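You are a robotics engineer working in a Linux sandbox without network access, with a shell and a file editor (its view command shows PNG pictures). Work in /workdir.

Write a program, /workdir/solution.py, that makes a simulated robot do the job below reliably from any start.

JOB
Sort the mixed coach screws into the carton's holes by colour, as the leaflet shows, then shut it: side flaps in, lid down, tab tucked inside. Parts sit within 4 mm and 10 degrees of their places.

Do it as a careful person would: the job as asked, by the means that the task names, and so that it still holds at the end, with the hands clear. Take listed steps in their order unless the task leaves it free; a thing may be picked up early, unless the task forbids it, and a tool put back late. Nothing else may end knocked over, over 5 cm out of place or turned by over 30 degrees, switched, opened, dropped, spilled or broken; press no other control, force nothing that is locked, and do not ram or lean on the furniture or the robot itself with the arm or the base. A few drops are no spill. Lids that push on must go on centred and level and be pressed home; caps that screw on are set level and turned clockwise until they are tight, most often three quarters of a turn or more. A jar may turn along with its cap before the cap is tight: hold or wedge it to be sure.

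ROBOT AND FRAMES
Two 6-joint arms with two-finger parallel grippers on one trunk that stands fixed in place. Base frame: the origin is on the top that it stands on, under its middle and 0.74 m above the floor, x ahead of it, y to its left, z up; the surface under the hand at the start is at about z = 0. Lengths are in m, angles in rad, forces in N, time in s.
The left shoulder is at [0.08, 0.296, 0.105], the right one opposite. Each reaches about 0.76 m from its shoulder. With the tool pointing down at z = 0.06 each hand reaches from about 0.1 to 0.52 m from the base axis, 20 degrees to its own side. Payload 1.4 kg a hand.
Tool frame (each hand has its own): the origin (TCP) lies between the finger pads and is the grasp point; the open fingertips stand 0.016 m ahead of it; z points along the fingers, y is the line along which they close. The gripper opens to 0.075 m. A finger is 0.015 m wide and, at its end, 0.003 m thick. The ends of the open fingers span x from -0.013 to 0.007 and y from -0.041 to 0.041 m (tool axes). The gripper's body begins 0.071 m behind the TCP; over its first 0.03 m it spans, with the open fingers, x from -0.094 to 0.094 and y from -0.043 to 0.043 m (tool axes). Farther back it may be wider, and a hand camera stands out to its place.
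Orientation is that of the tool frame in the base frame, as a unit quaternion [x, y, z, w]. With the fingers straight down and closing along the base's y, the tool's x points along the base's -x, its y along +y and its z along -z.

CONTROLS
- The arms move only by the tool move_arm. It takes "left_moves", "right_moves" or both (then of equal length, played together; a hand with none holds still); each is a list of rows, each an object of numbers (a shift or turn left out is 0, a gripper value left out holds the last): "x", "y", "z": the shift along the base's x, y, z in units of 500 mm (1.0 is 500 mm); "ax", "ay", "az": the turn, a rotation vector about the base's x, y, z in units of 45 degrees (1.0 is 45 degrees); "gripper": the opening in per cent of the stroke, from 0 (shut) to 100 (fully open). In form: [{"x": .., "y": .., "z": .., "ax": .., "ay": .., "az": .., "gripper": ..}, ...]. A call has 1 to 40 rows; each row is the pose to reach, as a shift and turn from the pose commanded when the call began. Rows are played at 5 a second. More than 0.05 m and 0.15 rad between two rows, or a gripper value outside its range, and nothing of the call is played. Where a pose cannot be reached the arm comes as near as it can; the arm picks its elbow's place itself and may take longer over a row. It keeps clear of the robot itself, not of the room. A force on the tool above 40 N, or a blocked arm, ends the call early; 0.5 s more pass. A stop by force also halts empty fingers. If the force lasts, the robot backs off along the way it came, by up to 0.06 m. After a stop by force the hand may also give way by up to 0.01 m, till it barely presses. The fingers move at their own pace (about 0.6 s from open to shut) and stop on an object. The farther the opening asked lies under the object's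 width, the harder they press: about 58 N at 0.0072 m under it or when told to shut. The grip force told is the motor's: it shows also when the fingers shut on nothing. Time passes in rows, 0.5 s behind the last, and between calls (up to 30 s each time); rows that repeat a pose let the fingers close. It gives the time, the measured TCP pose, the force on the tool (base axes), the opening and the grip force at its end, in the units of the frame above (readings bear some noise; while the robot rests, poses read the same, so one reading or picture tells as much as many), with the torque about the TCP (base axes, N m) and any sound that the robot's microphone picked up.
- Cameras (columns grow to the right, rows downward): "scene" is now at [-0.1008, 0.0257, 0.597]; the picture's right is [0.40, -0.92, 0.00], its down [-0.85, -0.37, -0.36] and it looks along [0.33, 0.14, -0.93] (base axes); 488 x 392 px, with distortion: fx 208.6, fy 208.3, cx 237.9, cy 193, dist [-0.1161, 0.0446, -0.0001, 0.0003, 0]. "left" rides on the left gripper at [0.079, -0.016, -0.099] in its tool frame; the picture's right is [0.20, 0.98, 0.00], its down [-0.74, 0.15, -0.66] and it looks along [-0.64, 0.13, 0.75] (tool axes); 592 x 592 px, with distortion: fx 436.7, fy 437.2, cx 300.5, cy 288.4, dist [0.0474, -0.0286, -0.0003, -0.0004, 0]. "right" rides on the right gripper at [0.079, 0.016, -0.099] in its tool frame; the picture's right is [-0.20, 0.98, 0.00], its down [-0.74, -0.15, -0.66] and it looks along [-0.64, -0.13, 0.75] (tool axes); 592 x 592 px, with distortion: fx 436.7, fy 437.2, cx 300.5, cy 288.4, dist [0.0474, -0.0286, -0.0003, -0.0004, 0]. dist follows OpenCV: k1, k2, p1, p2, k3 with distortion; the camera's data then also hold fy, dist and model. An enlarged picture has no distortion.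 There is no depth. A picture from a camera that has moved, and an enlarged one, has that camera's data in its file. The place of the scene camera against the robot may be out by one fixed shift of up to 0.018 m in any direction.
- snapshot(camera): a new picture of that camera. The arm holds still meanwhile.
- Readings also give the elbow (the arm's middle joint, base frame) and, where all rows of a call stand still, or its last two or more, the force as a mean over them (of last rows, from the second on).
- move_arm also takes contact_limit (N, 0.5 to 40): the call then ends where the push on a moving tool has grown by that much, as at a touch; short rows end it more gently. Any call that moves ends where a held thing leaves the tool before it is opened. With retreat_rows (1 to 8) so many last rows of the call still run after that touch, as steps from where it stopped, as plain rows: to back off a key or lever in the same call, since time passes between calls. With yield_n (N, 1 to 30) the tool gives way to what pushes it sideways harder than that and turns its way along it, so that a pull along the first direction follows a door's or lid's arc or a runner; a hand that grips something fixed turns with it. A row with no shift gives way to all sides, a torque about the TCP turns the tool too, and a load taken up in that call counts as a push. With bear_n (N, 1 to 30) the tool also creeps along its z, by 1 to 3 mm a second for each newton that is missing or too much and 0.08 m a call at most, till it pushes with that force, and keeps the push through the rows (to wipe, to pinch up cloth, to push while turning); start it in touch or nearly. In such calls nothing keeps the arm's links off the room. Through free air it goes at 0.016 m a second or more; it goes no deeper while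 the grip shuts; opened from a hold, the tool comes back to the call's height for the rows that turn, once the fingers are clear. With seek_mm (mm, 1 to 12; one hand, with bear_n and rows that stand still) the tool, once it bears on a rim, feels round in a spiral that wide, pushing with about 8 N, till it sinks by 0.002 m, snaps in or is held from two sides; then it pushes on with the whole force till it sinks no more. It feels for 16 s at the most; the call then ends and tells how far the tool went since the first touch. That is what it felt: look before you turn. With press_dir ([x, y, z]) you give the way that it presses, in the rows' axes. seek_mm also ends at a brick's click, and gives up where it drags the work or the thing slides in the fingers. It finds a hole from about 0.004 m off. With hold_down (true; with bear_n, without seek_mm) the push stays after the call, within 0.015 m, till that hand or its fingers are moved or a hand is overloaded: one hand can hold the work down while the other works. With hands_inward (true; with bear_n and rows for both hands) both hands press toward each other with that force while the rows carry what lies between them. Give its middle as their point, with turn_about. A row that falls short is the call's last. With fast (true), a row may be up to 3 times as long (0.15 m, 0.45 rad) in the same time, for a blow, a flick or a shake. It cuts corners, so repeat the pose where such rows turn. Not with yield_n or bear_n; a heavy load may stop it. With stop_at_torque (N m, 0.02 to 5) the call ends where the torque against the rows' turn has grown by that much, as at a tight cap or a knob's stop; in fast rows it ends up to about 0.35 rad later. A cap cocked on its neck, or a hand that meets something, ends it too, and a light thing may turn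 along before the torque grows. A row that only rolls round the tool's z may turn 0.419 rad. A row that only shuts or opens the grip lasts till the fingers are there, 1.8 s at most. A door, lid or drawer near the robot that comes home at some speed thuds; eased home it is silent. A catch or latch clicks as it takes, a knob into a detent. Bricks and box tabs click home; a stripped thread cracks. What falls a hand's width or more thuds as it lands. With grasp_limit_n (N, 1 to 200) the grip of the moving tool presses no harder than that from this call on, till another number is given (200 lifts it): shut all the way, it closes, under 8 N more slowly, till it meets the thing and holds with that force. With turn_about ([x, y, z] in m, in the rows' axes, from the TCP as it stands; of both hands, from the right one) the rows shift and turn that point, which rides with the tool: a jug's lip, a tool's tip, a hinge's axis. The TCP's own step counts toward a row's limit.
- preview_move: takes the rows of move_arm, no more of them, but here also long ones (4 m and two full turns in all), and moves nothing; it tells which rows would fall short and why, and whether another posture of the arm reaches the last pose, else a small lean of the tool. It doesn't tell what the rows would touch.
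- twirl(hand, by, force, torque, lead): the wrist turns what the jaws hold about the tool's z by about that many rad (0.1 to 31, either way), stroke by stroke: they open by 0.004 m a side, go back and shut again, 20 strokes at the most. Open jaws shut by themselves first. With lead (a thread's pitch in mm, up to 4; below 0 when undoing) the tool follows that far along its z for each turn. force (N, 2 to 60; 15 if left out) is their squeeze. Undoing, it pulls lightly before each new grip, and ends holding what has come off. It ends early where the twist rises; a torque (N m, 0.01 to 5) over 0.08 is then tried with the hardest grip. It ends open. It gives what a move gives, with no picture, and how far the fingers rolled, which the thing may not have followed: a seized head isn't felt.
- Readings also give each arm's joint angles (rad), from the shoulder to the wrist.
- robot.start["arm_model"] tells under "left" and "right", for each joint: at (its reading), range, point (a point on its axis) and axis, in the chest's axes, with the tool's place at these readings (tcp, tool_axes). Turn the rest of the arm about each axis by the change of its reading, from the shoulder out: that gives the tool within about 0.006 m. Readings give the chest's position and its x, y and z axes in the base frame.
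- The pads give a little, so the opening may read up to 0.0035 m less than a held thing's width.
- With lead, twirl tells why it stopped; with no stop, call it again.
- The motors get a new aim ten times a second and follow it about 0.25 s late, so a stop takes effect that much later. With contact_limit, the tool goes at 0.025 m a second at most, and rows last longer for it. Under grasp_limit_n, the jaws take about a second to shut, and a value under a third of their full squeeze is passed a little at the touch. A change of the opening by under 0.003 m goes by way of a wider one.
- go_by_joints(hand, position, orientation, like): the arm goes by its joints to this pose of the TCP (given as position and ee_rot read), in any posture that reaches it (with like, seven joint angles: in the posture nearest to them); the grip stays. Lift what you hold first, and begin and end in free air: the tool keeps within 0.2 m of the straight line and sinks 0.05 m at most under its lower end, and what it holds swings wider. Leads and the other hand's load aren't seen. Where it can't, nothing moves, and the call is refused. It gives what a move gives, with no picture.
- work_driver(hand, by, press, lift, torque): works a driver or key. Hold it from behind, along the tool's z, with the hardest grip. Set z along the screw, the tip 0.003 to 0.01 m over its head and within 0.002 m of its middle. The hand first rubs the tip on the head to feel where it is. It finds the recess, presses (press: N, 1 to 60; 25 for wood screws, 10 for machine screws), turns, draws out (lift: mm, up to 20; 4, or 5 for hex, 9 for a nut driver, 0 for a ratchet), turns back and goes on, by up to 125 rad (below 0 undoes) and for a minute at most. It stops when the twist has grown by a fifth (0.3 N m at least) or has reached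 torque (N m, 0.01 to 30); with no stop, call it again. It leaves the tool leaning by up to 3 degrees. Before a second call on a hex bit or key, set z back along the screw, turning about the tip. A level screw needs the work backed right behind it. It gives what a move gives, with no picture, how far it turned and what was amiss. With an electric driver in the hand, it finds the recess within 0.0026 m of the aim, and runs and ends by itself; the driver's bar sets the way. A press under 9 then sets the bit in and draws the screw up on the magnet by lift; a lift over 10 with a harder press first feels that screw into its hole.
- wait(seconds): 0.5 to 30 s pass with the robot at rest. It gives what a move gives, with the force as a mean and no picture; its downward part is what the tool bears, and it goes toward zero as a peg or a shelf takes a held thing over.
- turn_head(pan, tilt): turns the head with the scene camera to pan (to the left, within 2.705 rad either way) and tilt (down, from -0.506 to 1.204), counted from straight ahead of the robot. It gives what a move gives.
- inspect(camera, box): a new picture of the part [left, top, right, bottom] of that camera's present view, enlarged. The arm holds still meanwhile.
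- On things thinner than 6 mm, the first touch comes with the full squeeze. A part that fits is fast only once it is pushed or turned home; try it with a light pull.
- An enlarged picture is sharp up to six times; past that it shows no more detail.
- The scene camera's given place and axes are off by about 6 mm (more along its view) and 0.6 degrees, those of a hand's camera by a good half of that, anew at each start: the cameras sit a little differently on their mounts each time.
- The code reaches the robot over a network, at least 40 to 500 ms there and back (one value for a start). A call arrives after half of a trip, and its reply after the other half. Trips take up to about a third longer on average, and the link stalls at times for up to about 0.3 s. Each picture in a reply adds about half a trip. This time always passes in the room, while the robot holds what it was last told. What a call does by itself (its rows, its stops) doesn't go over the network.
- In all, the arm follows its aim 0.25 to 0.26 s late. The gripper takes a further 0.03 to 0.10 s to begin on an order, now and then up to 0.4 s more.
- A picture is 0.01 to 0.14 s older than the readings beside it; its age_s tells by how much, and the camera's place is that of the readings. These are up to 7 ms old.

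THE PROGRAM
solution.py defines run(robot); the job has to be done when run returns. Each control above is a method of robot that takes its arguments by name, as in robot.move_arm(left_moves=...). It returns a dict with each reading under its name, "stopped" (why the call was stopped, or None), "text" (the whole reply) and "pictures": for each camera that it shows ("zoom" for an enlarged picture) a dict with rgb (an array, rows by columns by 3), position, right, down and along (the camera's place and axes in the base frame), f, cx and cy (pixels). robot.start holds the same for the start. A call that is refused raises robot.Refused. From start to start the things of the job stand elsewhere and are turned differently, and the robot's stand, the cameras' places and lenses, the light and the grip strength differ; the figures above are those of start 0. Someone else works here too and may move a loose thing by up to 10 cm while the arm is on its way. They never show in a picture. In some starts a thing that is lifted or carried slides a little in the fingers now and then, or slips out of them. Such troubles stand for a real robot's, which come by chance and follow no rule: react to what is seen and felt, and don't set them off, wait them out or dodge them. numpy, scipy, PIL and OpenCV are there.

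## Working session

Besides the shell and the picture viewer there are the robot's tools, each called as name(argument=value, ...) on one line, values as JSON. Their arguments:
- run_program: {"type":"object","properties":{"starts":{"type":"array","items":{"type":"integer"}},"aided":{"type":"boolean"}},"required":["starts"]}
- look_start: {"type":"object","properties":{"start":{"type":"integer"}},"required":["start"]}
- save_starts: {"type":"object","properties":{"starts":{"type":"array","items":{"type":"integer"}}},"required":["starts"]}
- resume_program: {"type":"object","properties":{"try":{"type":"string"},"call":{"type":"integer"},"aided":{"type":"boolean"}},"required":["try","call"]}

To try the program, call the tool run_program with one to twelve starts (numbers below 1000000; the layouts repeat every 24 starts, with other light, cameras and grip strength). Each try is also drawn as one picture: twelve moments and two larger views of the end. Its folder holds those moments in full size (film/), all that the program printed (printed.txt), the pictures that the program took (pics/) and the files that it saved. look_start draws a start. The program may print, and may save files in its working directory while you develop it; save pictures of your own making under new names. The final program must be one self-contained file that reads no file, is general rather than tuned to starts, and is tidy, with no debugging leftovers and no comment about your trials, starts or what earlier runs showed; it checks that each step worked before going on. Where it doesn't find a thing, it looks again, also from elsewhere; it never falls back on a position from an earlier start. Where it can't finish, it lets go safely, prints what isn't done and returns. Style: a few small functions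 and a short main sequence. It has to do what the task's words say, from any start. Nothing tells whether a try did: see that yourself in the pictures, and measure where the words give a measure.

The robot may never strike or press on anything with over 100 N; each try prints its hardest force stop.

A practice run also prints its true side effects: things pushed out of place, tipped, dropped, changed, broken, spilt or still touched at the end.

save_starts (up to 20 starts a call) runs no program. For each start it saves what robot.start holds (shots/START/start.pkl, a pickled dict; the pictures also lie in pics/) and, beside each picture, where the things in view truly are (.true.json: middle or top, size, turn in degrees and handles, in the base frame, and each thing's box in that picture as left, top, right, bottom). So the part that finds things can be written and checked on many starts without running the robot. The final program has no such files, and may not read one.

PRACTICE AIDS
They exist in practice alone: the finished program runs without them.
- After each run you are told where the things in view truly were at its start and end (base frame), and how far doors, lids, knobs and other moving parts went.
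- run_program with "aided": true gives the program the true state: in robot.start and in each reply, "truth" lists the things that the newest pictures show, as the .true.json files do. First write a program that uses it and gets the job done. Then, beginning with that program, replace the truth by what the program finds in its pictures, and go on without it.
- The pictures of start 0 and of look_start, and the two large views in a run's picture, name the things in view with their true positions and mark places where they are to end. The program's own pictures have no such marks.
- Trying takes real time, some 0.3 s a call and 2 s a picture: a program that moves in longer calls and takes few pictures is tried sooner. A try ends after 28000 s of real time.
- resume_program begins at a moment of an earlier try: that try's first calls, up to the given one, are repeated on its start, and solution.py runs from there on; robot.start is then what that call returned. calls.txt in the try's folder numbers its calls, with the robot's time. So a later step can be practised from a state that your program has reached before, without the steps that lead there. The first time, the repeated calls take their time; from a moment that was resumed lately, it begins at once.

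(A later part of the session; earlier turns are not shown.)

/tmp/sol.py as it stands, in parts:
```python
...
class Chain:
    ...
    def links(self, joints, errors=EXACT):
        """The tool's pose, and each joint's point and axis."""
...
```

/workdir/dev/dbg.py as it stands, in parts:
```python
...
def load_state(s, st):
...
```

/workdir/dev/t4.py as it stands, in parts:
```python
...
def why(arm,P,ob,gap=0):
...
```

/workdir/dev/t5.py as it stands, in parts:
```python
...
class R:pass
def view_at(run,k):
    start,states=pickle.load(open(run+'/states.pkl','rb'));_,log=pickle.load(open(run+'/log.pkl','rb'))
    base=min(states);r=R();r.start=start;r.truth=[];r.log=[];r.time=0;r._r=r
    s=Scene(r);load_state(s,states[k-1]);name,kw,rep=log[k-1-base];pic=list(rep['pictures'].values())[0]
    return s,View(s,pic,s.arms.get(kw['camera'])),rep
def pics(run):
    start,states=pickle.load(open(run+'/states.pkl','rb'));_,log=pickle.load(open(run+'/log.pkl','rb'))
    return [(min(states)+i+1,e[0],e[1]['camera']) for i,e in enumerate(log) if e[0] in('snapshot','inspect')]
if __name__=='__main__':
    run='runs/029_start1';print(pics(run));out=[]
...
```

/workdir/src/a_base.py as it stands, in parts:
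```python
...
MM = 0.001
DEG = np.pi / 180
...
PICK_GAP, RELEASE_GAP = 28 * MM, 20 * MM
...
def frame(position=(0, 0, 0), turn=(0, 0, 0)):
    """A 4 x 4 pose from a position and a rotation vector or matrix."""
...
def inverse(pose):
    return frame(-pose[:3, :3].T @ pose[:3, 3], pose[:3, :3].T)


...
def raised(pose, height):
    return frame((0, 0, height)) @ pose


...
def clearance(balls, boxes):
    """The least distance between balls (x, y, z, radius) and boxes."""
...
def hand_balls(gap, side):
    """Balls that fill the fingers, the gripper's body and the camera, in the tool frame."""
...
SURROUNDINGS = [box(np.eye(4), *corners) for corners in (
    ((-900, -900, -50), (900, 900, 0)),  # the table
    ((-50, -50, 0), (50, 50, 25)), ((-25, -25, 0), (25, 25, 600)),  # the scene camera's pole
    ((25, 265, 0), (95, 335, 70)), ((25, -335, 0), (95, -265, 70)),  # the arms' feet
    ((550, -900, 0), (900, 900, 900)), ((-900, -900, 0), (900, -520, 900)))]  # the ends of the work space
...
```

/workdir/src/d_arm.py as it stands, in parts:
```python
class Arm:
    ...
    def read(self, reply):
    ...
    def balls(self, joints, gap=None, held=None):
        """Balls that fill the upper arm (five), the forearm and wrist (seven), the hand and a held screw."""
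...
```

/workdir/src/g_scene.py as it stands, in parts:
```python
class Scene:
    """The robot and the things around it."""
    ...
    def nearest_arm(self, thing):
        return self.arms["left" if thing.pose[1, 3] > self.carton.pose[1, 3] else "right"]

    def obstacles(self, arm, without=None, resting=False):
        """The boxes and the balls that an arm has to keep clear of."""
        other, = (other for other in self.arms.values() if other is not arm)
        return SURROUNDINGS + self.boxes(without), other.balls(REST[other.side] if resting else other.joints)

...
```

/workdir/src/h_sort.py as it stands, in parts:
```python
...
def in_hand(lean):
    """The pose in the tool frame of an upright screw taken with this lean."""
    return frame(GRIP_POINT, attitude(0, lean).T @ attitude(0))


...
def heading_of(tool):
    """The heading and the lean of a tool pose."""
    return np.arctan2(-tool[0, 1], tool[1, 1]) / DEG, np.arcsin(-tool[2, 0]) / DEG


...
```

run_program(starts=[0,2,3,4,5,6], aided=true)

```text
start 0: the program ran to its end; ended at 424 s after 208 calls; force stops 0; side effects: none; picture: runs/034_start0/film.png
truly, at the start (base frame, m): coach screw carton middle [0.175, 0.14, 0.028], turned -73.0 degrees; yellow coach screw middle [0.23, 0.384, 0.029], turned -66.0 degrees; yellow coach screw middle [0.174, -0.063, 0.029], turned -79.0 degrees; yellow coach screw middle [0.214, -0.004, 0.029], turned -79.0 degrees; black coach screw middle [0.223, -0.054, 0.029], turned -79.0 degrees; zinc coach screw middle [0.165, -0.014, 0.029], turned -79.0 degrees; coach screw carton tab middle [0.267, 0.168, 0.132], turned to 36.0 degrees (shut 5.0, open 100.0); coach screw carton lid middle [0.244, 0.161, 0.092], turned to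 128.0 degrees (shut 0.0, open 200.0); left coach screw carton flap middle [0.15, 0.222, 0.069], turned to 132.0 degrees (shut 0.0, open 200.0); screw block middle [0.197, 0.396, 0.014], turned -66.0 degrees; right coach screw carton flap middle [0.2, 0.056, 0.068], turned to 138.0 degrees (shut 0.0, open 200.0); leaflet middle [0.419, 0.425, 0.133], turned -99.0 degrees; screw block middle [0.194, -0.034, 0.014], turned -79.0 degrees
truly, at the end (base frame, m): coach screw carton middle [0.173, 0.141, 0.028], turned -72.0 degrees; yellow coach screw middle [0.176, 0.195, 0.027], turned -131.0 degrees; yellow coach screw middle [0.138, 0.183, 0.027], turned 172.0 degrees; yellow coach screw middle [0.149, 0.152, 0.027], turned -12.0 degrees; yellow coach screw middle [0.187, 0.164, 0.027], turned -11.0 degrees; black coach screw middle [0.16, 0.119, 0.027], turned 168.0 degrees; black coach screw middle [0.198, 0.132, 0.027], turned -12.0 degrees; zinc coach screw middle [0.208, 0.099, 0.027], turned -131.0 degrees; zinc coach screw middle [0.17, 0.086, 0.027], turned -12.0 degrees; left coach screw carton flap middle [0.146, 0.223, 0.069], turned to 132.1 degrees (shut 0.0, open 200.0); coach screw carton lid middle [0.243, 0.164, 0.09], turned to 130.5 degrees (shut 0.0, open 200.0); coach screw carton tab middle [0.268, 0.173, 0.13], turned to 36.0 degrees (shut 5.0, open 100.0); right coach screw carton flap middle [0.201, 0.058, 0.068], turned to 138.1 degrees (shut 0.0, open 200.0); screw block middle [0.196, 0.396, 0.014], turned -66.0 degrees; screw block middle [0.194, -0.034, 0.014], turned -79.0 degrees; leaflet middle [0.419, 0.425, 0.133], turned -99.0 degrees
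truly, parts that move: coach screw carton tab turns from 5 (shut) to 100 (open) degrees: 36 at the start, 36 to 36 on the way, 36 at the end; coach screw carton lid turns from 0 (shut) to 200 (open) degrees: 128 at the start, 128 to 130.5 on the way, 130.5 at the end; left coach screw carton flap turns from 0 (shut) to 200 (open) degrees: 132 at the start, 132 to 132.1 on the way, 132.1 at the end; right coach screw carton flap turns from 0 (shut) to 200 (open) degrees: 138 at the start, 138 to 138.1 on the way, 138.1 at the end
 400, in play
    return self.scene.play({self: path}, gap, **options)
           ~~~~~~~~~~~~~~~^^^^^^^^^^^^^^^^^^^^^^^^^^^^^^
  File "solution.py", line 785, in play
    raise Trouble(f"a move ended early: {reply['stopped'] or 'out of reach'}")
<run_path>.Trouble: a move ended early: out of reach

start 2: the program ran to its end; ended at 107 s after 58 calls; force stops 0; side effects: sc yellow is still touched; picture: runs/034_start2/film.png
truly, at the start (base frame, m): coach screw carton middle [0.178, 0.186, 0.028], turned -80.0 degrees; yellow coach screw middle [0.199, 0.39, 0.029], turned -116.0 degrees; yellow coach screw middle [0.223, 0.323, 0.029], turned -116.0 degrees; yellow coach screw middle [0.242, -0.133, 0.029], turned -53.0 degrees; yellow coach screw middle [0.252, -0.063, 0.029], turned -53.0 degrees; black coach screw middle [0.177, 0.345, 0.029], turned -116.0 degrees; black coach screw middle [0.282, -0.103, 0.029], turned -53.0 degrees; zinc coach screw middle [0.244, 0.368, 0.029], turned -116.0 degrees; zinc coach screw middle [0.212, -0.092, 0.029], turned -53.0 degrees; coach screw carton tab middle [0.273, 0.203, 0.132], turned to 36.0 degrees (shut 5.0, open 100.0); coach screw carton lid middle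 [0.249, 0.199, 0.092], turned to 128.0 degrees (shut 0.0, open 200.0); leaflet middle [0.429, 0.338, 0.133], turned -86.0 degrees; left coach screw carton flap middle [0.163, 0.271, 0.069], turned to 132.0 degrees (shut 0.0, open 200.0); screw block middle [0.211, 0.357, 0.014], turned -116.0 degrees; right coach screw carton flap middle [0.194, 0.1, 0.068], turned to 138.0 degrees (shut 0.0, open 200.0); screw block middle [0.247, -0.098, 0.014], turned -53.0 degrees
truly, at the end (base frame, m): coach screw carton middle [0.178, 0.187, 0.028], turned -80.0 degrees; yellow coach screw middle [0.189, 0.241, 0.027], turned -80.0 degrees; yellow coach screw middle [0.15, 0.234, 0.032], turned -140.0 degrees; yellow coach screw middle [0.242, -0.133, 0.029], turned -53.0 degrees; yellow coach screw middle [0.252, -0.063, 0.029], turned -53.0 degrees; black coach screw middle [0.177, 0.345, 0.029], turned -116.0 degrees; black coach screw middle [0.282, -0.103, 0.029], turned -53.0 degrees; zinc coach screw middle [0.244, 0.368, 0.029], turned -116.0 degrees; zinc coach screw middle [0.212, -0.092, 0.029], turned -53.0 degrees; left coach screw carton flap middle [0.164, 0.271, 0.069], turned to 132.0 degrees (shut 0.0, open 200.0); coach screw carton lid middle [0.249, 0.199, 0.091], turned to 128.1 degrees (shut 0.0, open 200.0); right coach screw carton flap middle [0.194, 0.1, 0.068], turned to 138.0 degrees (shut 0.0, open 200.0); screw block middle [0.21, 0.356, 0.014], turned -116.0 degrees; coach screw carton tab middle [0.274, 0.203, 0.132], turned to 36.0 degrees (shut 5.0, open 100.0); leaflet middle [0.429, 0.338, 0.133], turned -86.0 degrees; screw block middle [0.247, -0.098, 0.014], turned -53.0 degrees
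truly, parts that move: coach screw carton tab turns from 5 (shut) to 100 (open) degrees: 36 at the start, 36 to 36 on the way, 36 at the end; coach screw carton lid turns from 0 (shut) to 200 (open) degrees: 128 at the start, 128 to 128.1 on the way, 128.1 at the end; left coach screw carton flap turns from 0 (shut) to 200 (open) degrees: 132 at the start, 132 to 132 on the way, 132 at the end; right coach screw carton flap turns from 0 (shut) to 200 (open) degrees: 138 at the start, 138 to 138 on the way, 138 at the end
 400, in play
    return self.scene.play({self: path}, gap, **options)
           ~~~~~~~~~~~~~~~^^^^^^^^^^^^^^^^^^^^^^^^^^^^^^
  File "solution.py", line 785, in play
    raise Trouble(f"a move ended early: {reply['stopped'] or 'out of reach'}")
<run_path>.Trouble: a move ended early: out of reach

start 3: the program ran to its end; ended at 142 s after 85 calls; force stops 0; side effects: none; picture: runs/034_start3/film.png
truly, at the start (base frame, m): coach screw carton middle [0.19, 0.147, 0.028], turned -85.0 degrees; yellow coach screw middle [0.217, 0.332, 0.029], turned -80.0 degrees; yellow coach screw middle [0.275, 0.292, 0.029], turned -80.0 degrees; yellow coach screw middle [0.135, -0.086, 0.029], turned -74.0 degrees; yellow coach screw middle [0.169, -0.024, 0.029], turned -74.0 degrees; black coach screw middle [0.226, 0.283, 0.029], turned -80.0 degrees; black coach screw middle [0.183, -0.072, 0.029], turned -74.0 degrees; zinc coach screw middle [0.267, 0.341, 0.029], turned -80.0 degrees; zinc coach screw middle [0.121, -0.038, 0.029], turned -74.0 degrees; leaflet middle [0.424, 0.346, 0.133], turned -91.0 degrees; screw block middle [0.246, 0.312, 0.014], turned -80.0 degrees; coach screw carton tab middle [0.286,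 0.155, 0.132], turned to 36.0 degrees (shut 5.0, open 100.0); left coach screw carton flap middle [0.183, 0.233, 0.069], turned to 132.0 degrees (shut 0.0, open 200.0); coach screw carton lid middle [0.262, 0.153, 0.092], turned to 128.0 degrees (shut 0.0, open 200.0); right coach screw carton flap middle [0.197, 0.06, 0.068], turned to 138.0 degrees (shut 0.0, open 200.0); screw block middle [0.152, -0.055, 0.014], turned -74.0 degrees
truly, at the end (base frame, m): coach screw carton middle [0.191, 0.148, 0.028], turned -86.0 degrees; yellow coach screw middle [0.168, 0.198, 0.027], turned -146.0 degrees; yellow coach screw middle [0.207, 0.201, 0.027], turned -86.0 degrees; yellow coach screw middle [0.211, 0.166, 0.027], turned -26.0 degrees; yellow coach screw middle [0.169, -0.025, 0.029], turned -74.0 degrees; black coach screw middle [0.226, 0.283, 0.029], turned -80.0 degrees; black coach screw middle [0.183, -0.073, 0.029], turned -74.0 degrees; zinc coach screw middle [0.266, 0.341, 0.029], turned -80.0 degrees; zinc coach screw middle [0.121, -0.039, 0.029], turned -74.0 degrees; coach screw carton lid middle [0.263, 0.153, 0.091], turned to 128.6 degrees (shut 0.0, open 200.0); coach screw carton tab middle [0.288, 0.155, 0.132], turned to 36.0 degrees (shut 5.0, open 100.0); left coach screw carton flap middle [0.185, 0.234, 0.069], turned to 132.0 degrees (shut 0.0, open 200.0); right coach screw carton flap middle [0.197, 0.061, 0.068], turned to 138.0 degrees (shut 0.0, open 200.0); screw block middle [0.246, 0.312, 0.014], turned -80.0 degrees; screw block middle [0.152, -0.056, 0.014], turned -74.0 degrees; leaflet middle [0.424, 0.346, 0.133], turned -91.0 degrees
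truly, parts that move: coach screw carton tab turns from 5 (shut) to 100 (open) degrees: 36 at the start, 36 to 36 on the way, 36 at the end; left coach screw carton flap turns from 0 (shut) to 200 (open) degrees: 132 at the start, 132 to 132 on the way, 132 at the end; coach screw carton lid turns from 0 (shut) to 200 (open) degrees: 128 at the start, 128 to 128.7 on the way, 128.6 at the end; right coach screw carton flap turns from 0 (shut) to 200 (open) degrees: 138 at the start, 138 to 138 on the way, 138 at the end
, line 1264, in run
    try: _run(rec)
         ~~~~^^^^^
  File "solution.py", line 1189, in run
    sort(scene)
    ~~~~^^^^^^^
  File "solution.py", line 998, in sort
    raise Trouble(f"no {colour} screw can be brought to its hole")
<run_path>.Trouble: no yellow screw can be brought to its hole

start 4: the program ran to its end; ended at 500 s after 269 calls; force stops 0; side effects: none; picture: runs/034_start4/film.png
truly, at the start (base frame, m): coach screw carton middle [0.183, 0.137, 0.028], turned -88.0 degrees; yellow coach screw middle [0.249, 0.397, 0.029], turned -104.0 degrees; yellow coach screw middle [0.21, -0.168, 0.029], turned -64.0 degrees; yellow coach screw middle [0.233, -0.101, 0.029], turned -64.0 degrees; black coach screw middle [0.255, -0.146, 0.029], turned -64.0 degrees; zinc coach screw middle [0.261, 0.446, 0.029], turned -104.0 degrees; zinc coach screw middle [0.188, -0.123, 0.029], turned -64.0 degrees; leaflet middle [0.43, 0.351, 0.133], turned -87.0 degrees; left coach screw carton flap middle [0.179, 0.223, 0.069], turned to 132.0 degrees (shut 0.0, open 200.0); coach screw carton tab middle [0.279, 0.141, 0.132], turned to 36.0 degrees (shut 5.0, open 100.0); coach screw carton lid middle [0.255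, 0.14, 0.092], turned to 128.0 degrees (shut 0.0, open 200.0); screw block middle [0.231, 0.427, 0.014], turned -104.0 degrees; screw block middle [0.221, -0.134, 0.014], turned -64.0 degrees; right coach screw carton flap middle [0.186, 0.05, 0.068], turned to 138.0 degrees (shut 0.0, open 200.0)
truly, at the end (base frame, m): coach screw carton middle [0.185, 0.138, 0.028], turned -87.0 degrees; yellow coach screw middle [0.203, 0.157, 0.027], turned -26.0 degrees; yellow coach screw middle [0.163, 0.155, 0.027], turned -27.0 degrees; black coach screw middle [0.166, 0.12, 0.027], turned -147.0 degrees; black coach screw middle [0.206, 0.122, 0.027], turned -27.0 degrees; zinc coach screw middle [0.207, 0.088, 0.027], turned -147.0 degrees; zinc coach screw middle [0.167, 0.086, 0.027], turned -26.0 degrees; leaflet middle [0.43, 0.351, 0.133], turned -87.0 degrees; screw block middle [0.23, 0.427, 0.014], turned -104.0 degrees; left coach screw carton flap middle [0.181, 0.197, 0.057], turned to 1.5 degrees (shut 0.0, open 200.0); coach screw carton lid middle [0.187, 0.139, 0.059], turned to 0.0 degrees (shut 0.0, open 200.0); screw block middle [0.221, -0.135, 0.014], turned -64.0 degrees; coach screw carton tab middle [0.143, 0.136, 0.052], turned to 5.8 degrees (shut 5.0, open 100.0)
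truly, parts that move: left coach screw carton flap turns from 0 (shut) to 200 (open) degrees: 132 at the start, -0 to 132.1 on the way, 1.5 at the end; coach screw carton tab turns from 5 (shut) to 100 (open) degrees: 36 at the start, -11.5 to 36 on the way, 5.8 at the end; coach screw carton lid turns from 0 (shut) to 200 (open) degrees: 128 at the start, -0 to 129.2 on the way, 0 at the end; right coach screw carton flap turns from 0 (shut) to 200 (open) degrees: 138 at the start, -0 to 138.1 on the way, 1.5 at the end

start 5: the program ran to its end; ended at 450 s after 230 calls; force stops 0; side effects: none; picture: runs/034_start5/film.png
truly, at the start (base frame, m): coach screw carton middle [0.215, 0.052, 0.028], turned -90.0 degrees; yellow coach screw middle [0.186, 0.249, 0.029], turned -104.0 degrees; yellow coach screw middle [0.223, 0.189, 0.029], turned -104.0 degrees; black coach screw middle [0.175, 0.2, 0.029], turned -104.0 degrees; zinc coach screw middle [0.235, 0.237, 0.029], turned -104.0 degrees; leaflet middle [0.435, 0.271, 0.133], turned -94.0 degrees; screw block middle [0.205, 0.219, 0.014], turned -104.0 degrees; left coach screw carton flap middle [0.216, 0.138, 0.069], turned to 132.0 degrees (shut 0.0, open 200.0); screw block middle [0.257, -0.13, 0.014], turned -63.0 degrees; coach screw carton tab middle [0.311, 0.051, 0.132], turned to 36.0 degrees (shut 5.0, open 100.0); coach screw carton lid middle [0.287, 0.051, 0.092], turned to 128.0 degrees (shut 0.0, open 200.0); right coach screw carton flap middle [0.214, -0.036, 0.068], turned to 138.0 degrees (shut 0.0, open 200.0)
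truly, at the end (base frame, m): coach screw carton middle [0.221, 0.052, 0.028], turned -89.0 degrees; yellow coach screw middle [0.2, 0.103, 0.027], turned -89.0 degrees; yellow coach screw middle [0.24, 0.103, 0.027], turned -149.0 degrees; yellow coach screw middle [0.241, 0.07, 0.027], turned -28.0 degrees; yellow coach screw middle [0.201, 0.069, 0.027], turned -29.0 degrees; black coach screw middle [0.201, 0.035, 0.027], turned -150.0 degrees; black coach screw middle [0.241, 0.036, 0.027], turned -30.0 degrees; zinc coach screw middle [0.202, 0.001, 0.027], turned -149.0 degrees; zinc coach screw middle [0.241, 0.002, 0.027], turned -29.0 degrees; coach screw carton tab middle [0.191, 0.052, 0.109], turned to 35.7 degrees (shut 5.0, open 100.0); coach screw carton lid middle [0.232, 0.052, 0.085], turned to 38.0 degrees (shut 0.0, open 200.0); right coach screw carton flap middle [0.222, -0.007, 0.061], turned to 15.5 degrees (shut 0.0, open 200.0); left coach screw carton flap middle [0.22, 0.111, 0.061], turned to 15.5 degrees (shut 0.0, open 200.0); screw block middle [0.256, -0.131, 0.014], turned -63.0 degrees; screw block middle [0.204, 0.219, 0.014], turned -104.0 degrees; leaflet middle [0.435, 0.271, 0.133], turned -94.0 degrees
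truly, parts that move: left coach screw carton flap turns from 0 (shut) to 200 (open) degrees: 132 at the start, -0 to 132.1 on the way, 15.5 at the end; coach screw carton tab turns from 5 (shut) to 100 (open) degrees: 36 at the start, 35.7 to 36 on the way, 35.7 at the end; coach screw carton lid turns from 0 (shut) to 200 (open) degrees: 128 at the start, 16.2 to 129.3 on the way, 38 at the end; right coach screw carton flap turns from 0 (shut) to 200 (open) degrees: 138 at the start, -0 to 138.1 on the way, 15.5 at the end
rm, gap, poses)
    ~~~~~~~~^^^^^^^^^^^^^^^^^
  File "solution.py", line 1100, in approach
    check(arm, scene.carton)
    ~~~~~^^^^^^^^^^^^^^^^^^^
  File "solution.py", line 910, in check
    raise Trouble(f"the {thing.name} is not where it was")
<run_path>.Trouble: the carton is not where it was

start 6: the program ran to its end; ended at 152 s after 93 calls; force stops 0; side effects: none; picture: runs/034_start6/film.png
truly, at the start (base frame, m): coach screw carton middle [0.205, 0.175, 0.028], turned -119.0 degrees; yellow coach screw middle [0.227, 0.411, 0.029], turned -120.0 degrees; yellow coach screw middle [0.245, 0.343, 0.029], turned -120.0 degrees; yellow coach screw middle [0.117, -0.045, 0.029], turned -112.0 degrees; yellow coach screw middle [0.182, -0.017, 0.029], turned -112.0 degrees; black coach screw middle [0.202, 0.368, 0.029], turned -120.0 degrees; black coach screw middle [0.163, -0.064, 0.029], turned -112.0 degrees; zinc coach screw middle [0.27, 0.386, 0.029], turned -120.0 degrees; zinc coach screw middle [0.135, 0.001, 0.029], turned -112.0 degrees; left coach screw carton flap middle [0.246, 0.251, 0.069], turned to 132.0 degrees (shut 0.0, open 200.0); screw block middle [0.236, 0.377, 0.014],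 turned -120.0 degrees; coach screw carton lid middle [0.268, 0.14, 0.092], turned to 128.0 degrees (shut 0.0, open 200.0); coach screw carton tab middle [0.289, 0.129, 0.132], turned to 36.0 degrees (shut 5.0, open 100.0); leaflet middle [0.431, 0.458, 0.133], turned -90.0 degrees; right coach screw carton flap middle [0.162, 0.099, 0.068], turned to 138.0 degrees (shut 0.0, open 200.0); screw block middle [0.149, -0.031, 0.014], turned -112.0 degrees
truly, at the end (base frame, m): coach screw carton middle [0.204, 0.173, 0.028], turned -120.0 degrees; yellow coach screw middle [0.213, 0.228, 0.027], turned -60.0 degrees; yellow coach screw middle [0.247, 0.206, 0.027], turned -59.0 degrees; yellow coach screw middle [0.117, -0.045, 0.029], turned -112.0 degrees; yellow coach screw middle [0.23, 0.178, 0.027], turned 180.0 degrees; black coach screw middle [0.202, 0.368, 0.029], turned -120.0 degrees; black coach screw middle [0.163, -0.064, 0.029], turned -112.0 degrees; zinc coach screw middle [0.27, 0.386, 0.029], turned -120.0 degrees; zinc coach screw middle [0.135, 0.001, 0.029], turned -112.0 degrees; coach screw carton lid middle [0.267, 0.136, 0.091], turned to 128.9 degrees (shut 0.0, open 200.0); coach screw carton tab middle [0.288, 0.124, 0.132], turned to 36.0 degrees (shut 5.0, open 100.0); left coach screw carton flap middle [0.248, 0.247, 0.069], turned to 132.0 degrees (shut 0.0, open 200.0); right coach screw carton flap middle [0.16, 0.098, 0.068], turned to 138.0 degrees (shut 0.0, open 200.0); screw block middle [0.236, 0.377, 0.014], turned -120.0 degrees; screw block middle [0.149, -0.031, 0.014], turned -112.0 degrees; leaflet middle [0.431, 0.458, 0.133], turned -90.0 degrees
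truly, parts that move: left coach screw carton flap turns from 0 (shut) to 200 (open) degrees: 132 at the start, 132 to 132 on the way, 132 at the end; coach screw carton lid turns from 0 (shut) to 200 (open) degrees: 128 at the start, 128 to 129 on the way, 128.9 at the end; coach screw carton tab turns from 5 (shut) to 100 (open) degrees: 36 at the start, 36 to 36 on the way, 36 at the end; right coach screw carton flap turns from 0 (shut) to 200 (open) degrees: 138 at the start, 138 to 138 on the way, 138 at the end
, line 1264, in run
    try: _run(rec)
         ~~~~^^^^^
  File "solution.py", line 1189, in run
    sort(scene)
    ~~~~^^^^^^^
  File "solution.py", line 998, in sort
    raise Trouble(f"no {colour} screw can be brought to its hole")
<run_path>.Trouble: no yellow screw can be brought to its hole
```

```bash
cd /workdir; for n in 0 2 3 6; do echo == $n; grep -v "locate" runs/034_start$n/notes.txt | cut -c1-150 | grep -B5 -A0 Traceback; grep -E "line [0-9]+, in" runs/034_start$n/notes.txt | awk '{printf "%s ",$NF}'; echo; done; echo == 4;  grep -v "locate" runs/034_start4/notes.txt | cut -c1-150 | tail -42; echo == 5; grep -B12 Traceback runs/034_start5/notes.txt | cut -c1-150; grep -h -E "MOVED|STOP" runs/034*/notes.txt | cut -c1-150; grep -h real runs/034*/notes.txt
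```

```text
== 0
#189 t382 gripped 0.012 [-1.91  0.    6.12]
#199 t401 over hole 7 y[-50  20  27] t0 y0 y[-50 -19  27] t3 y3 y[-18 -19  27] t0 y0 y[-18  20  27] t0 y1 b[ 17 -20  27] t3 y0 b[16 20 27] t0 y0 z[50 
#200 t402 probe [-0.2  0.7  0.7] [ 0.1  -0.27 18.18]
#201 t404 seated [ 0.5 -0.3  0.7] [0.21 0.18 1.38] y[-50  20  27] t0 y1 y[-51 -20  27] t0 y4 y[-18 -19  27] t0 y0 y[-18  20  27] t0 y1 b[ 17 -19  27] 
#204 t413 way  0.904 [left [86 15]]
Traceback (most recent call last):
run run shut fold_flap approach travel play play 
== 2
#39 t78 seated [0.3 0.4 1.8] [ 0.3  -0.2   0.05] y[-52  19  27] t0 y0
#41 t81 plan yellow left 22 second block 3 1 2.2 y[-52  19  27] t0 y0
#49 t93 gripped 0.0119 [-2.01  0.    5.56]
#56 t104 over hole 1 y[-52  19  27] t0 y0 y[-52 -21  56] t0 y0
#57 t106 probe [0.4 0.6 0.1] [-0.56 -0.35 14.67]
Traceback (most recent call last):
run run sort place go play play 
== 3
#62 t105 plan yellow right 22 first block 2 2 0.383 y[-52 -20  27] t0 y1 y[-51  19  27] t0 y1
#71 t122 gripped 0.012 [-2.22  0.    5.57]
#81 t136 over hole 2 y[-52 -20  27] t0 y1 y[-51  19  27] t0 y1 y[-17  21  58] t0 y0
#82 t137 probe [0.  0.7 0.2] [-0.35  0.38 13.77]
#83 t139 seated [-1.2 -3.5 -1.1] [-0.06 -0.29 -0.13] y[-52 -20  27] t0 y1 y[-52  20  27] t0 y1 y[-17  20  27] t0 y0
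Traceback (most recent call last):
run run sort 
== 6
#67 t110 plan yellow right 22 second block 1 2 0.327 y[-51 -20  27] t0 y1 y[-50  20  27] t0 y2
#79 t132 gripped 0.0119 [-1.93  0.    6.98]
#89 t146 over hole 2 y[-51 -20  27] t0 y1 y[-50  20  27] t0 y2 y[-15  20  55] t1 y0
#90 t148 probe [0.6 1.1 0.3] [ 1.11  0.49 12.84]
#91 t149 seated [-0.7  0.   1.7] [ 0.94  0.03 -0.07] y[-51 -20  27] t0 y1 y[-51  21  27] t0 y2 y[-17  21  27] t2 y0
Traceback (most recent call last):
run run sort 
== 4
   TEXT heard: thud
#212 t348 a left C[183 138] -88.0 L -0.0 R 138.1 lid 128.8 tab 36.0
#213 t350 a left C[183 138] -88.0 L 35.1 R 138.1 lid 128.9 tab 36.0
#213 t350 way  1 [right [94 15]]
   TEXT heard: thud
#221 t375 a right C[183 138] -88.0 L 35.2 R -0.0 lid 129.1 tab 36.0
#222 t378 a right C[183 138] -88.0 L 35.3 R 35.2 lid 129.2 tab 36.0
#222 t378 way  1 [left [-1.83e-14 20]]
#228 t397 a lid top C[183 138] -88.0 L 35.3 R 35.2 lid 61.3 tab 35.9
#230 t414 a past flaps C[183 138] -88.0 L 29.3 R 29.3 lid 56.5 tab 35.9
#232 t425 a low C[183 138] -88.0 L 5.9 R 5.9 lid 13.5 tab 35.9
#233 t427 a lid C[183 138] -88.0 L 14.4 R 14.4 lid 35.6 tab 35.9
#235 t432 a lid seen 35.8 C[183 138] -88.0 L 14.4 lid 35.6 tab 35.9
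#235 t432 way  1 [right [-165 30]]
#241 t448 a -59 13 76 [ 13.91 -23.45  74.76] [0.  0.  0.3] C[183 138] -88.0 L 11.1 R 11.1 lid 28.1 tab 35.9
#242 t449 a -52 16 75.5 [ 15.24 -18.2   74.92] [ 0.9 -0.6 -0.8] C[183 138] -88.0 L 11.8 R 11.8 lid 29.9 tab 35.9
#243 t450 a -46 19 75 [ 16.24 -13.69  74.48] [-0.1 -0.5 -0.5] C[183 138] -88.0 L 12.6 R 12.6 lid 31.7 tab 35.9
#244 t451 a -39.5 21 75 [ 14.81 -10.6   75.28] [-0.8 -0.4  0.8] C[182 138] -88.0 L 13.8 R 13.8 lid 34.5 tab 18.6
#245 t453 a -39.5 21 68 [ 12.81 -10.38  73.07] [0.8 0.9 2.5] C[182 138] -88.0 L 13.1 R 13.1 lid 32.9 tab 5.8
   TEXT heard: thud
#246 t455 a -39.5 21 56 [14.99 -9.28 56.  ] [-1.4 -0.4  5.4] C[182 138] -88.0 L 7.5 R 7.5 lid 18.2 tab -11.5
#247 t456 a -43 21 56 [ 15.   -11.01  56.01] [-0.1  0.3  5.2] C[183 138] -88.0 L 6.4 R 6.4 lid 14.9 tab -6.6
#248 t457 a -47 21 50 [ 15.   -13.02  50.  ] [-0.5 -0.7  6.7] C[182 138] -88.0 L 4.3 R 4.3 lid 8.3 tab 2.4
   TEXT heard: thud
#249 t459 a -47 21 62 [ 15.   -13.02  62.01] [-2.1 -1.7 -0.3] C[183 138] -87.0 L 4.3 R 4.3 lid 8.5 tab 13.3
#250 t461 a -50 21 110 [ 17.08 -12.04  99.79] [-0.6 -1.1 -1.8] C[183 138] -87.0 L 11.5 R 11.5 lid 29.1 tab 26.6
#252 t466 a lid seen 29.5 C[183 138] -87.0 L 11.5 lid 29.1 tab 26.6
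#252 t466 way  1 [right [-165 30]]
#258 t482 a -59 13 76 [ 13.15 -23.69  75.74] [ 1.  -0.5  0.6] C[183 138] -87.0 L 11.5 R 11.5 lid 29.1 tab 26.6
#259 t483 a -52 16 75.5 [ 15.09 -17.67  74.73] [0.1 2.6 0.9] C[183 138] -88.0 L 11.5 R 11.5 lid 29.0 tab 26.6
#260 t484 a -46 19 75 [ 16.21 -13.83  75.1 ] [-0.5 -0.5 -0.5] C[183 138] -88.0 L 11.5 R 11.5 lid 29.1 tab 26.7
#261 t485 a -39.5 21 75 [ 15.3  -11.31  75.4 ] [-0.7 -0.8 -0.3] C[183 138] -87.0 L 12.3 R 12.3 lid 31.1 tab 16.9
#262 t487 a -39.5 21 68 [ 13.61 -10.16  72.63] [-0.8  0.2  0.3] C[183 138] -87.0 L 11.6 R 11.6 lid 29.4 tab 8.0
   TEXT heard: thud
#263 t489 a -39.5 21 56 [15.   -9.28 55.99] [-2.5 -1.5  2.9] C[184 138] -87.0 L 4.7 R 4.7 lid 9.7 tab -1.6
#264 t490 a -43 21 56 [ 15.   -11.01  56.01] [-0.2  0.2  1.6] C[184 138] -87.0 L 2.7 R 2.7 lid 3.2 tab 3.4
   TEXT heard: thud, thud
#265 t491 a -47 21 50 [ 15.01 -13.02  50.  ] [-0.9 -3.9  3.7] C[185 138] -87.0 L 1.5 R 1.5 lid -0.0 tab 5.8
#266 t493 a -47 21 62 [ 15.01 -13.02  62.  ] [ 1.1  0.6 -0.2] C[185 138] -87.0 L 1.5 R 1.5 lid 0.0 tab 5.8
#267 t496 a -50 21 110 [ 15.   -11.42 101.43] [ 0.4  0.  -0.8] C[185 138] -87.0 L 1.5 R 1.5 lid 0.0 tab 5.8
#269 t500 a lid seen 0.527 C[185 138] -87.0 L 1.5 lid 0.0 tab 5.8
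real 698 s cpu 79
== 5
#214 t388 a right C[221  52] -89.0 L 35.1 R -0.0 lid 129.3 tab 36.0
#215 t390 a right C[221  52] -89.0 L 35.2 R 34.9 lid 129.3 tab 36.0
#215 t390 way  1 [right [180 20]]
#218 t395 locate right carton 59 0.922 0.591  prior err [-5.67 -3.03] -0.2
#220 t405 a lid top C[221  52] -89.0 L 35.2 R 35.0 lid 61.5 tab 35.7
#222 t422 a past flaps C[221  52] -89.0 L 29.4 R 29.4 lid 56.5 tab 35.7
#224 t432 a low C[221  52] -89.0 L 6.8 R 6.8 lid 16.2 tab 35.7
#225 t435 a lid C[221  52] -89.0 L 15.5 R 15.5 lid 38.0 tab 35.7
#227 t440 locate scene camera carton 250 0.98 1.59  prior err [-6.19 -2.58] -0.3
#227 t440 a lid seen 38.7 C[221  52] -89.0 L 15.5 R 15.5 lid 38.0 tab 35.7
#227 t440 way  1 [right [-165 30]]
#230 t450 locate right carton 110 0.493 4.43e-21 MOVED prior err [-5.53 -2.9 ] -0.3
Traceback (most recent call last):
#7 t7 locate scene camera first block 105 0.75 0 MOVED
#11 t7 locate scene camera leaflet 70 0.787 0 MOVED
#94 t199 locate right first block 111 0.816 0 MOVED prior err [-4.23 -0.81] -0.9
#185 t375 locate right first block 119 0.773 0 MOVED prior err [-5.65 -2.33] -1.0
#7 t6 locate scene camera first block 173 0.824 0 MOVED prior err [ 6.5 -9. ] 2.0
#9 t6 locate scene camera second block 84 0.857 0 MOVED prior err [ 3.5 -2. ] -1.0
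#11 t6 locate scene camera leaflet 47 0.644 0 MOVED
#7 t5 locate scene camera first block 105 0.75 0 MOVED
#11 t5 locate scene camera leaflet 24 0.364 0 MOVED
#12 t5 locate scene camera leaflet 61 0.836 0 MOVED
#68 t118 locate right first block 87 0.837 0 MOVED prior err [-7.87 -0.99] -0.1
#7 t5 locate scene camera first block 163 0.776 0 MOVED prior err [-4.5  7.5] -5.0
#11 t5 locate scene camera leaflet 0 0 0 MOVED
#12 t5 locate scene camera leaflet 59 0.738 0 MOVED
#140 t227 locate left second block 121 0.781 0 MOVED prior err [-2.02  6.54] 1.4
#184 t297 locate right first block 125 0.812 0 MOVED prior err [7.19 4.2 ] 1.2
#255 t474 locate right carton 172 0.789 4.97e-21 MOVED prior err [2.47 4.54] 0.3
#257 t477 locate right carton 175 0.875 0 MOVED prior err [2.45 4.42] 0.4
#7 t6 locate scene camera first block 170 0.829 0 MOVED prior err [-14.   -5.5] 0.0
#70 t132 locate right first block 94 0.777 0 MOVED prior err [-6.34 -2.93] 0.2
#178 t307 locate right first block 119 0.778 0 MOVED prior err [-6.8  -3.12] 0.2
#230 t450 locate right carton 110 0.493 4.43e-21 MOVED prior err [-5.53 -2.9 ] -0.3
#9 t5 locate scene camera second block 141 0.806 0 MOVED
#11 t5 locate scene camera leaflet 74 0.725 0 MOVED
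real 542 s cpu 64
real 175 s cpu 31
real 228 s cpu 37
real 698 s cpu 79
real 644 s cpu 66
real 240 s cpu 37
```

```bash
cd /workdir && python3 - <<'E'
import pickle,numpy as np
for n in (0,2):
    st,log=pickle.load(open(f'runs/034_start{n}/log.pkl','rb'))
    name,kw,r=log[-1];print(n,r['text'][:1500]);side=[k for k in kw if 'moves' in k][0];print(side,len(kw[side]),kw[side][-1]);print(log[-2][2].get(side.split('_')[0]+'_joint angles'),log[-3][2].get(side.split('_')[0]+'_joint angles'))
print(st['arm_model']['left']['range'])
st,log=pickle.load(open(f'runs/034_start4/log.pkl','rb'))
for k in range(243,251):print(k+1,log[k][2]['right_position'],log[k][2]['right_ft_force'],log[k][2]['right_joint angles'])
E
```

```text
0 time: 423.7
left_position: [0.1363, 0.2114, 0.114]
left_ee_rot: [-0.143, 0.976, -0.094, 0.132]
left_ft_force: [-0.1, 0.0, 0.1]
left_ft_torque: [0.04, 0.02, 0.01]
left_finger_gap: 0.0697
left_finger_force: 0.1
left_joint angles: [0.635, -0.853, 0.0, 2.37, 1.302, 1.623, 0.918]
left_elbow: [-0.0827, 0.408, 0.2776]
left hand out of reach, approached as far as the arm can: row 4 (row 4: the arm would meet the robot's body; short by 0.003 m and 0.017 rad)
right_position: [0.3256, -0.3005, 0.3814]
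right_ee_rot: [-0.001, 0.735, -0.002, 0.678]
right_ft_force: [0.3, -0.9, -1.6]
right_ft_torque: [0.0, 0.0, 0.02]
right_finger_gap: 0.0198
right_finger_force: 0.0
right_joint angles: [0.0, -0.798, 0.0, 1.944, 0.504, 1.574, -0.003]
right_elbow: [-0.1094, -0.3008, 0.2888]
left joints allow a turn about the tool's z of: [1.047, 0.0]
chest position: [0.0002, 0.0, 0.1048]
chest axes: [[1.0, 0.0, 0.0], [0.0, 1.0, 0.0], [0.0, 0.0, 1.0]]
head pan, tilt: [0.3, 1.052]
left_moves 4 {'x': -0.02857690336740043, 'y': 0.14917712547651857, 'z': -0.02648076258378884, 'ax': -0.33000373090791774, 'ay': 0.018504698755118607, 'az': 0.0030229268245854906}
None [1.108, -0.367, 0.0, 2.098, 1.342, 1.881, 1.347]
2 time: 107.0
left_position: [0.146, 0.2385, 0.0552]
left_ee_rot: [-0.05, 0.984, 0.029, 0.167]
left_ft_force: [0.2, -0.2, -0.6]
left_ft_torque: [0.0, 0.0, 0.04]
left_finger_gap: 0.0119
left_finger_force: 49.9
left_joint angles: [0.763, -0.778, 0.0, 2.566, 1.161, 1.854, 0.836]
left_elbow: [-0.0608, 0.4137, 0.2932]
left hand out of reach, approached as far as the arm can: row 4 (row 4: the arm would meet the robot's body; short by 0.004 m and 0.0 rad)
right_position: [0.3276, -0.3001, 0.3828]
right_ee_rot: [-0.004, 0.735, -0.001, 0.678]
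right_ft_force: [0.0, -0.2, -1.0]
right_ft_torque: [0.03, -0.02, -0.01]
right_finger_gap: 0.0751
right_finger_force: 0.0
right_joint angles: [-0.003, -0.791, 0.0, 1.939, 0.501, 1.564, -0.007]
right_elbow: [-0.1082, -0.3001, 0.2932]
left joints allow a turn about the tool's z of: [0.349, 0.0]
chest position: [0.0, 0.0003, 0.105]
chest axes: [[1.0, 0.0, 0.0], [0.0, 1.0, 0.0], [0.0, 0.0, 1.0]]
head pan, tilt: [0.302, 1.052]
left_moves 4 {'x': -0.00024362814460093807, 'y': -3.3996339926567476e-05, 'z': -0.02932436335371147, 'ax': 7.389997169819596e-05, 'ay': 1.550142722498092e-05, 'az': 6.71417683394846e-06}
[0.764, -0.777, 0.0, 2.524, 1.201, 1.854, 0.838] [0.761, -0.773, 0.0, 2.466, 1.253, 1.854, 0.836]
[[-2.58309, 3.01942], [-1.53589, 2.05949], [0.0, 0.0], [0.03491, 3.05433], [-1.53589, 1.53589], [0.03491, 3.10669], [-2.05949, 2.05949]]
244 [0.1886, 0.1026, 0.0897] [-0.8, -0.4, 0.8] [1.196, 0.4, 0.0, 1.494, 0.897, 1.26, -0.574]
245 [0.1887, 0.1045, 0.0873] [0.8, 0.9, 2.5] [1.197, 0.398, 0.0, 1.506, 0.876, 1.262, -0.581]
246 [0.1901, 0.1055, 0.0785] [-1.4, -0.4, 5.4] [1.194, 0.4, 0.0, 1.543, 0.829, 1.26, -0.579]
247 [0.19, 0.1056, 0.0769] [-0.1, 0.3, 5.2] [1.194, 0.401, 0.0, 1.546, 0.826, 1.257, -0.583]
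248 [0.189, 0.1059, 0.0732] [-0.5, -0.7, 6.7] [1.197, 0.394, 0.0, 1.573, 0.796, 1.262, -0.572]
249 [0.1888, 0.1027, 0.075] [-2.1, -1.7, -0.3] [1.196, 0.396, 0.0, 1.559, 0.824, 1.262, -0.572]
250 [0.1876, 0.1002, 0.1145] [-0.6, -1.1, -1.8] [1.197, 0.398, 0.0, 1.395, 1.011, 1.265, -0.574]
251 [0.3254, -0.2994, 0.3855] [-0.4, 0.7, 0.8] [0.024, -0.792, 0.0, 1.929, 0.51, 1.607, -0.007]
```

```bash
cd /workdir && cat > dev/t8.py <<'E'
exec(open('dev/t5.py').read().split("if __name__")[0])
def state(run,k=None):
    start,states=pickle.load(open(run+'/states.pkl','rb'));r=R();r.start=start;r.truth=[];r.log=[];r.time=0;r._r=r
    s=Scene(r);load_state(s,states[k or max(states)]);return s
E
python3 - <<'E'
exec(open('dev/t8.py').read())
for n in (0,2):
    s=state(f'runs/034_start{n}');a=s.arms['left'];s.belief.mean[s.belief.slots['left']]=0
    b=a.balls(a.joints);print(a.joints,a.gap,len(b))
    D=cdist(b[12:,:3],b[:5,:3])-b[12:,3:]-b[:5,3];i,j=np.unravel_index(D.argmin(),D.shape);print('self',D.min(),hand_balls(round(a.gap,3),'left')[i]*1000,j,b[12+i],b[j])
    D=cdist(b[7:12,:3],b[:3,:3])-.08;print('fore',D.min())
    for k,x in enumerate(SURROUNDINGS):
        d=[clearance(b[i:i+1],[x]) for i in range(1,len(b))];print(k,round(min(d),4),b[1+np.argmin(d)])
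    print(a.chain.links(a.joints)[1])
for n in (3,6):
    s=state(f'runs/034_start{n}');a=s.arms['right'];blk=[b for b in s.blocks if s.nearest_arm(b) is a][0];print(blk.screws,s.carton.screws)
    exec(open('dev/t4.py').read().split("def why")[1].split("if __name__")[0].join(['def why','']).replace('m<.1','m<.03').replace('.006','.0'))
    ob=s.obstacles(a,resting=True);print([t.name for t in s.things])
    for lean in (0,8,15,22,29,36,43):
        for nm,screw,gap in [('pick',blk.screw(k),PICK_GAP) for k,c in blk.screws.items() if c=='yellow']+[('place',s.carton.screw(3),RELEASE_GAP)]:
            o=[]
            for t in np.arange(6)*60*DEG:
                tool=screw@frame(turn=(0,0,t))@inverse(in_hand(lean));o.append('%d:%s'%(heading_of(tool)[0],why(a,[raised(tool,h*MM) for h in (35,2,15)],ob,gap)))
            print(lean,nm,' '.join(o))
E
```

```text
[ 0.63 -0.85  2.37  1.3   1.62  0.92] 0.0697 120
self 0.012295125561710911 [ -2.8   42.34 -31.     8.8 ] 0 [0.12 0.26 0.13 0.01] [0.08 0.29 0.1  0.04]
fore 0.05852332920263485
0 0.0898 [0.13 0.24 0.09 0.  ]
1 0.1753 [0.15 0.17 0.11 0.  ]
2 0.1389 [0.03 0.18 0.2  0.02]
3 0.0383 [0.04 0.32 0.15 0.04]
4 0.4412 [0.15 0.17 0.11 0.  ]
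5 0.3273 [0.18 0.21 0.3  0.04]
6 0.6821 [0.13 0.18 0.2  0.02]
[[ 0.06  0.3   0.06]
 [ 0.08  0.29  0.1 ]
 [-0.08  0.41  0.28]
 [ 0.11  0.26  0.35]
 [ 0.16  0.23  0.29]
 [ 0.14  0.24  0.25]]
[ 0.77 -0.78  2.56  1.16  1.85  0.84] 0.0119 120
self 0.002838989889699335 [ -7.  34. -80.  17.] 0 [0.12 0.27 0.13 0.02] [0.07 0.29 0.1  0.04]
fore 0.034046975329669285
0 0.0385 [0.15 0.23 0.04 0.  ]
1 0.1668 [0.03 0.2  0.13 0.02]
2 0.1597 [0.03 0.2  0.13 0.02]
3 0.0387 [0.14 0.25 0.09 0.01]
4 0.4469 [0.18 0.18 0.24 0.04]
5 0.3277 [0.18 0.18 0.24 0.04]
6 0.6628 [0.18 0.18 0.24 0.04]
[[ 0.06  0.3   0.06]
 [ 0.07  0.29  0.1 ]
 [-0.06  0.41  0.29]
 [ 0.12  0.24  0.3 ]
 [ 0.16  0.2   0.23]
 [ 0.14  0.23  0.19]]
{0: 'zinc', 1: 'zinc', 3: 'black'} {0: 'yellow', 1: 'yellow', 2: 'yellow'}
['carton', 'first block', 'second block', 'leaflet']
0 place 3:noIK0 -56:J6@0 -0.21 -116:J6@0 -0.81 -176:OK 123:noIK0 63:noIK0
8 place 3:J4@0 -0.04 -56:J6@0 -0.26 -116:J6@0 -0.83 -176:J4@0 -0.08 123:Js@0 -0.04 63:Js@0 -0.09
15 place 3:OK -56:noIK0 -116:noIK0 -176:J4@0 -0.28 123:OK 63:OK
22 place 3:OK -56:noIK0 -116:noIK0 -176:noIK0 123:OK 63:OK
29 place 3:OK -56:noIK0 -116:noIK0 -176:noIK0 123:OK 63:OK
36 place 3:OK -56:noIK0 -116:noIK0 -176:noIK0 123:box13@1 63:OK
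43 place 3:OK -56:noIK0 -116:noIK0 -176:noIK0 123:box13@1 63:OK
{0: 'zinc', 2: 'zinc', 3: 'black'} {0: 'yellow', 1: 'yellow', 2: 'yellow'}
['carton', 'first block', 'second block', 'leaflet']
0 place -30:noIK0 -90:J6@0 -0.85 -150:noIK0 149:noIK0 89:noIK0 29:noIK0
8 place -30:noIK0 -90:noIK0 -150:noIK0 149:noIK0 89:noIK0 29:noIK0
15 place -30:noIK0 -90:noIK0 -150:noIK0 149:noIK0 89:noIK0 29:noIK0
22 place -30:noIK0 -90:noIK0 -150:noIK0 149:noIK0 89:OK 29:Js@0 -0.02
29 place -30:noIK0 -90:noIK0 -150:noIK0 149:noIK0 89:OK 29:OK
36 place -30:noIK0 -90:noIK0 -150:noIK0 149:noIK0 89:box13@1 29:OK
43 place -30:noIK0 -90:noIK0 -150:noIK0 149:noIK0 89:box13@1 29:OK
```

```bash
cd /workdir && grep -h colours runs/034*/notes.txt | sed 's/  */ /g' | cut -c1-200; python3 - <<'E'
exec(open('dev/t8.py').read())
ims=[]
for n in (0,3,6,4):
    run=f'runs/034_start{n}';P=pics(run);row=[]
    for k,nm,c in P:
        if k in (8,10):
            s,v,_=view_at(run,k);row.append(v.rgb.astype(np.uint8)[...,::-1])
    ims.append(np.vstack(row))
cv2.imwrite('dev/v.png',np.hstack(ims))
E
```

```text
#8 t7 colours [160.73 116.62 101.11] [[254.89 254.89 254.96] [254.5 254.49 135.01] [255. 250.68 126.22] [62.85 58.78 56.7 ]]
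#10 t7 colours [101.09 67.56 57.01] [[158.71 116.49 42.97] [177.36 175.55 176.88] [34.92 32.28 30.24] [186.24 140.75 51.76]]
#8 t6 colours [134.46 90.54 70.57] [[240.69 238.43 232.08] [228.71 176.68 63.6 ] [212.57 162.05 57.59] [44.04 40.36 35.78]]
#10 t6 colours [93.86 64.22 51.24] [[157.74 115.65 38.81] [169.41 165.38 157.54] [30.14 27.12 23.52] [183.33 137.93 46.97]]
#8 t5 colours [165.09 111.46 83.2 ] [[254.3 254.81 254.94] [254.51 254.61 170.74] [254.8 252.4 134.98] [71.05 60.49 49.23]]
#10 t5 colours [133.65 86.55 62.72] [[210.45 151.78 48.01] [209.51 193.38 171.73] [50.04 42.19 34.14] [220.07 156.85 48.74]]
#8 t5 colours [107.46 74.56 61.44] [[210.55 213.05 213.04] [198.2 155.07 57.39] [180. 140.13 50.94] [35.73 33.59 31.01]]
#10 t5 colours [77.45 53.57 40.19] [[112.2 83.43 27.89] [127.85 127.78 125.51] [21.22 19.4 18.29] [131.85 97.67 33.65]]
#8 t6 colours [167.61 112.43 82.17] [[255. 254.97 254.78] [254.69 203.84 72.37] [252.38 194.91 66.42] [53.98 49.26 41.9 ]]
#10 t6 colours [141.99 103.3 80.57] [[254.97 198.01 67.99] [255. 252.04 235.05] [65.43 60.3 50.99] [254.89 214.56 82.86]]
#8 t5 colours [100.76 68.8 54.95] [[160.17 117.95 41.31] [178.45 172.24 164.2 ] [32.89 29.39 26.74] [182.58 135.44 45.56]]
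#10 t5 colours [154.07 113.63 93.32] [[255. 254.19 249.84] [254.91 249.61 153.82] [254.77 254.3 187.62] [69.02 61.89 54.42]]
```

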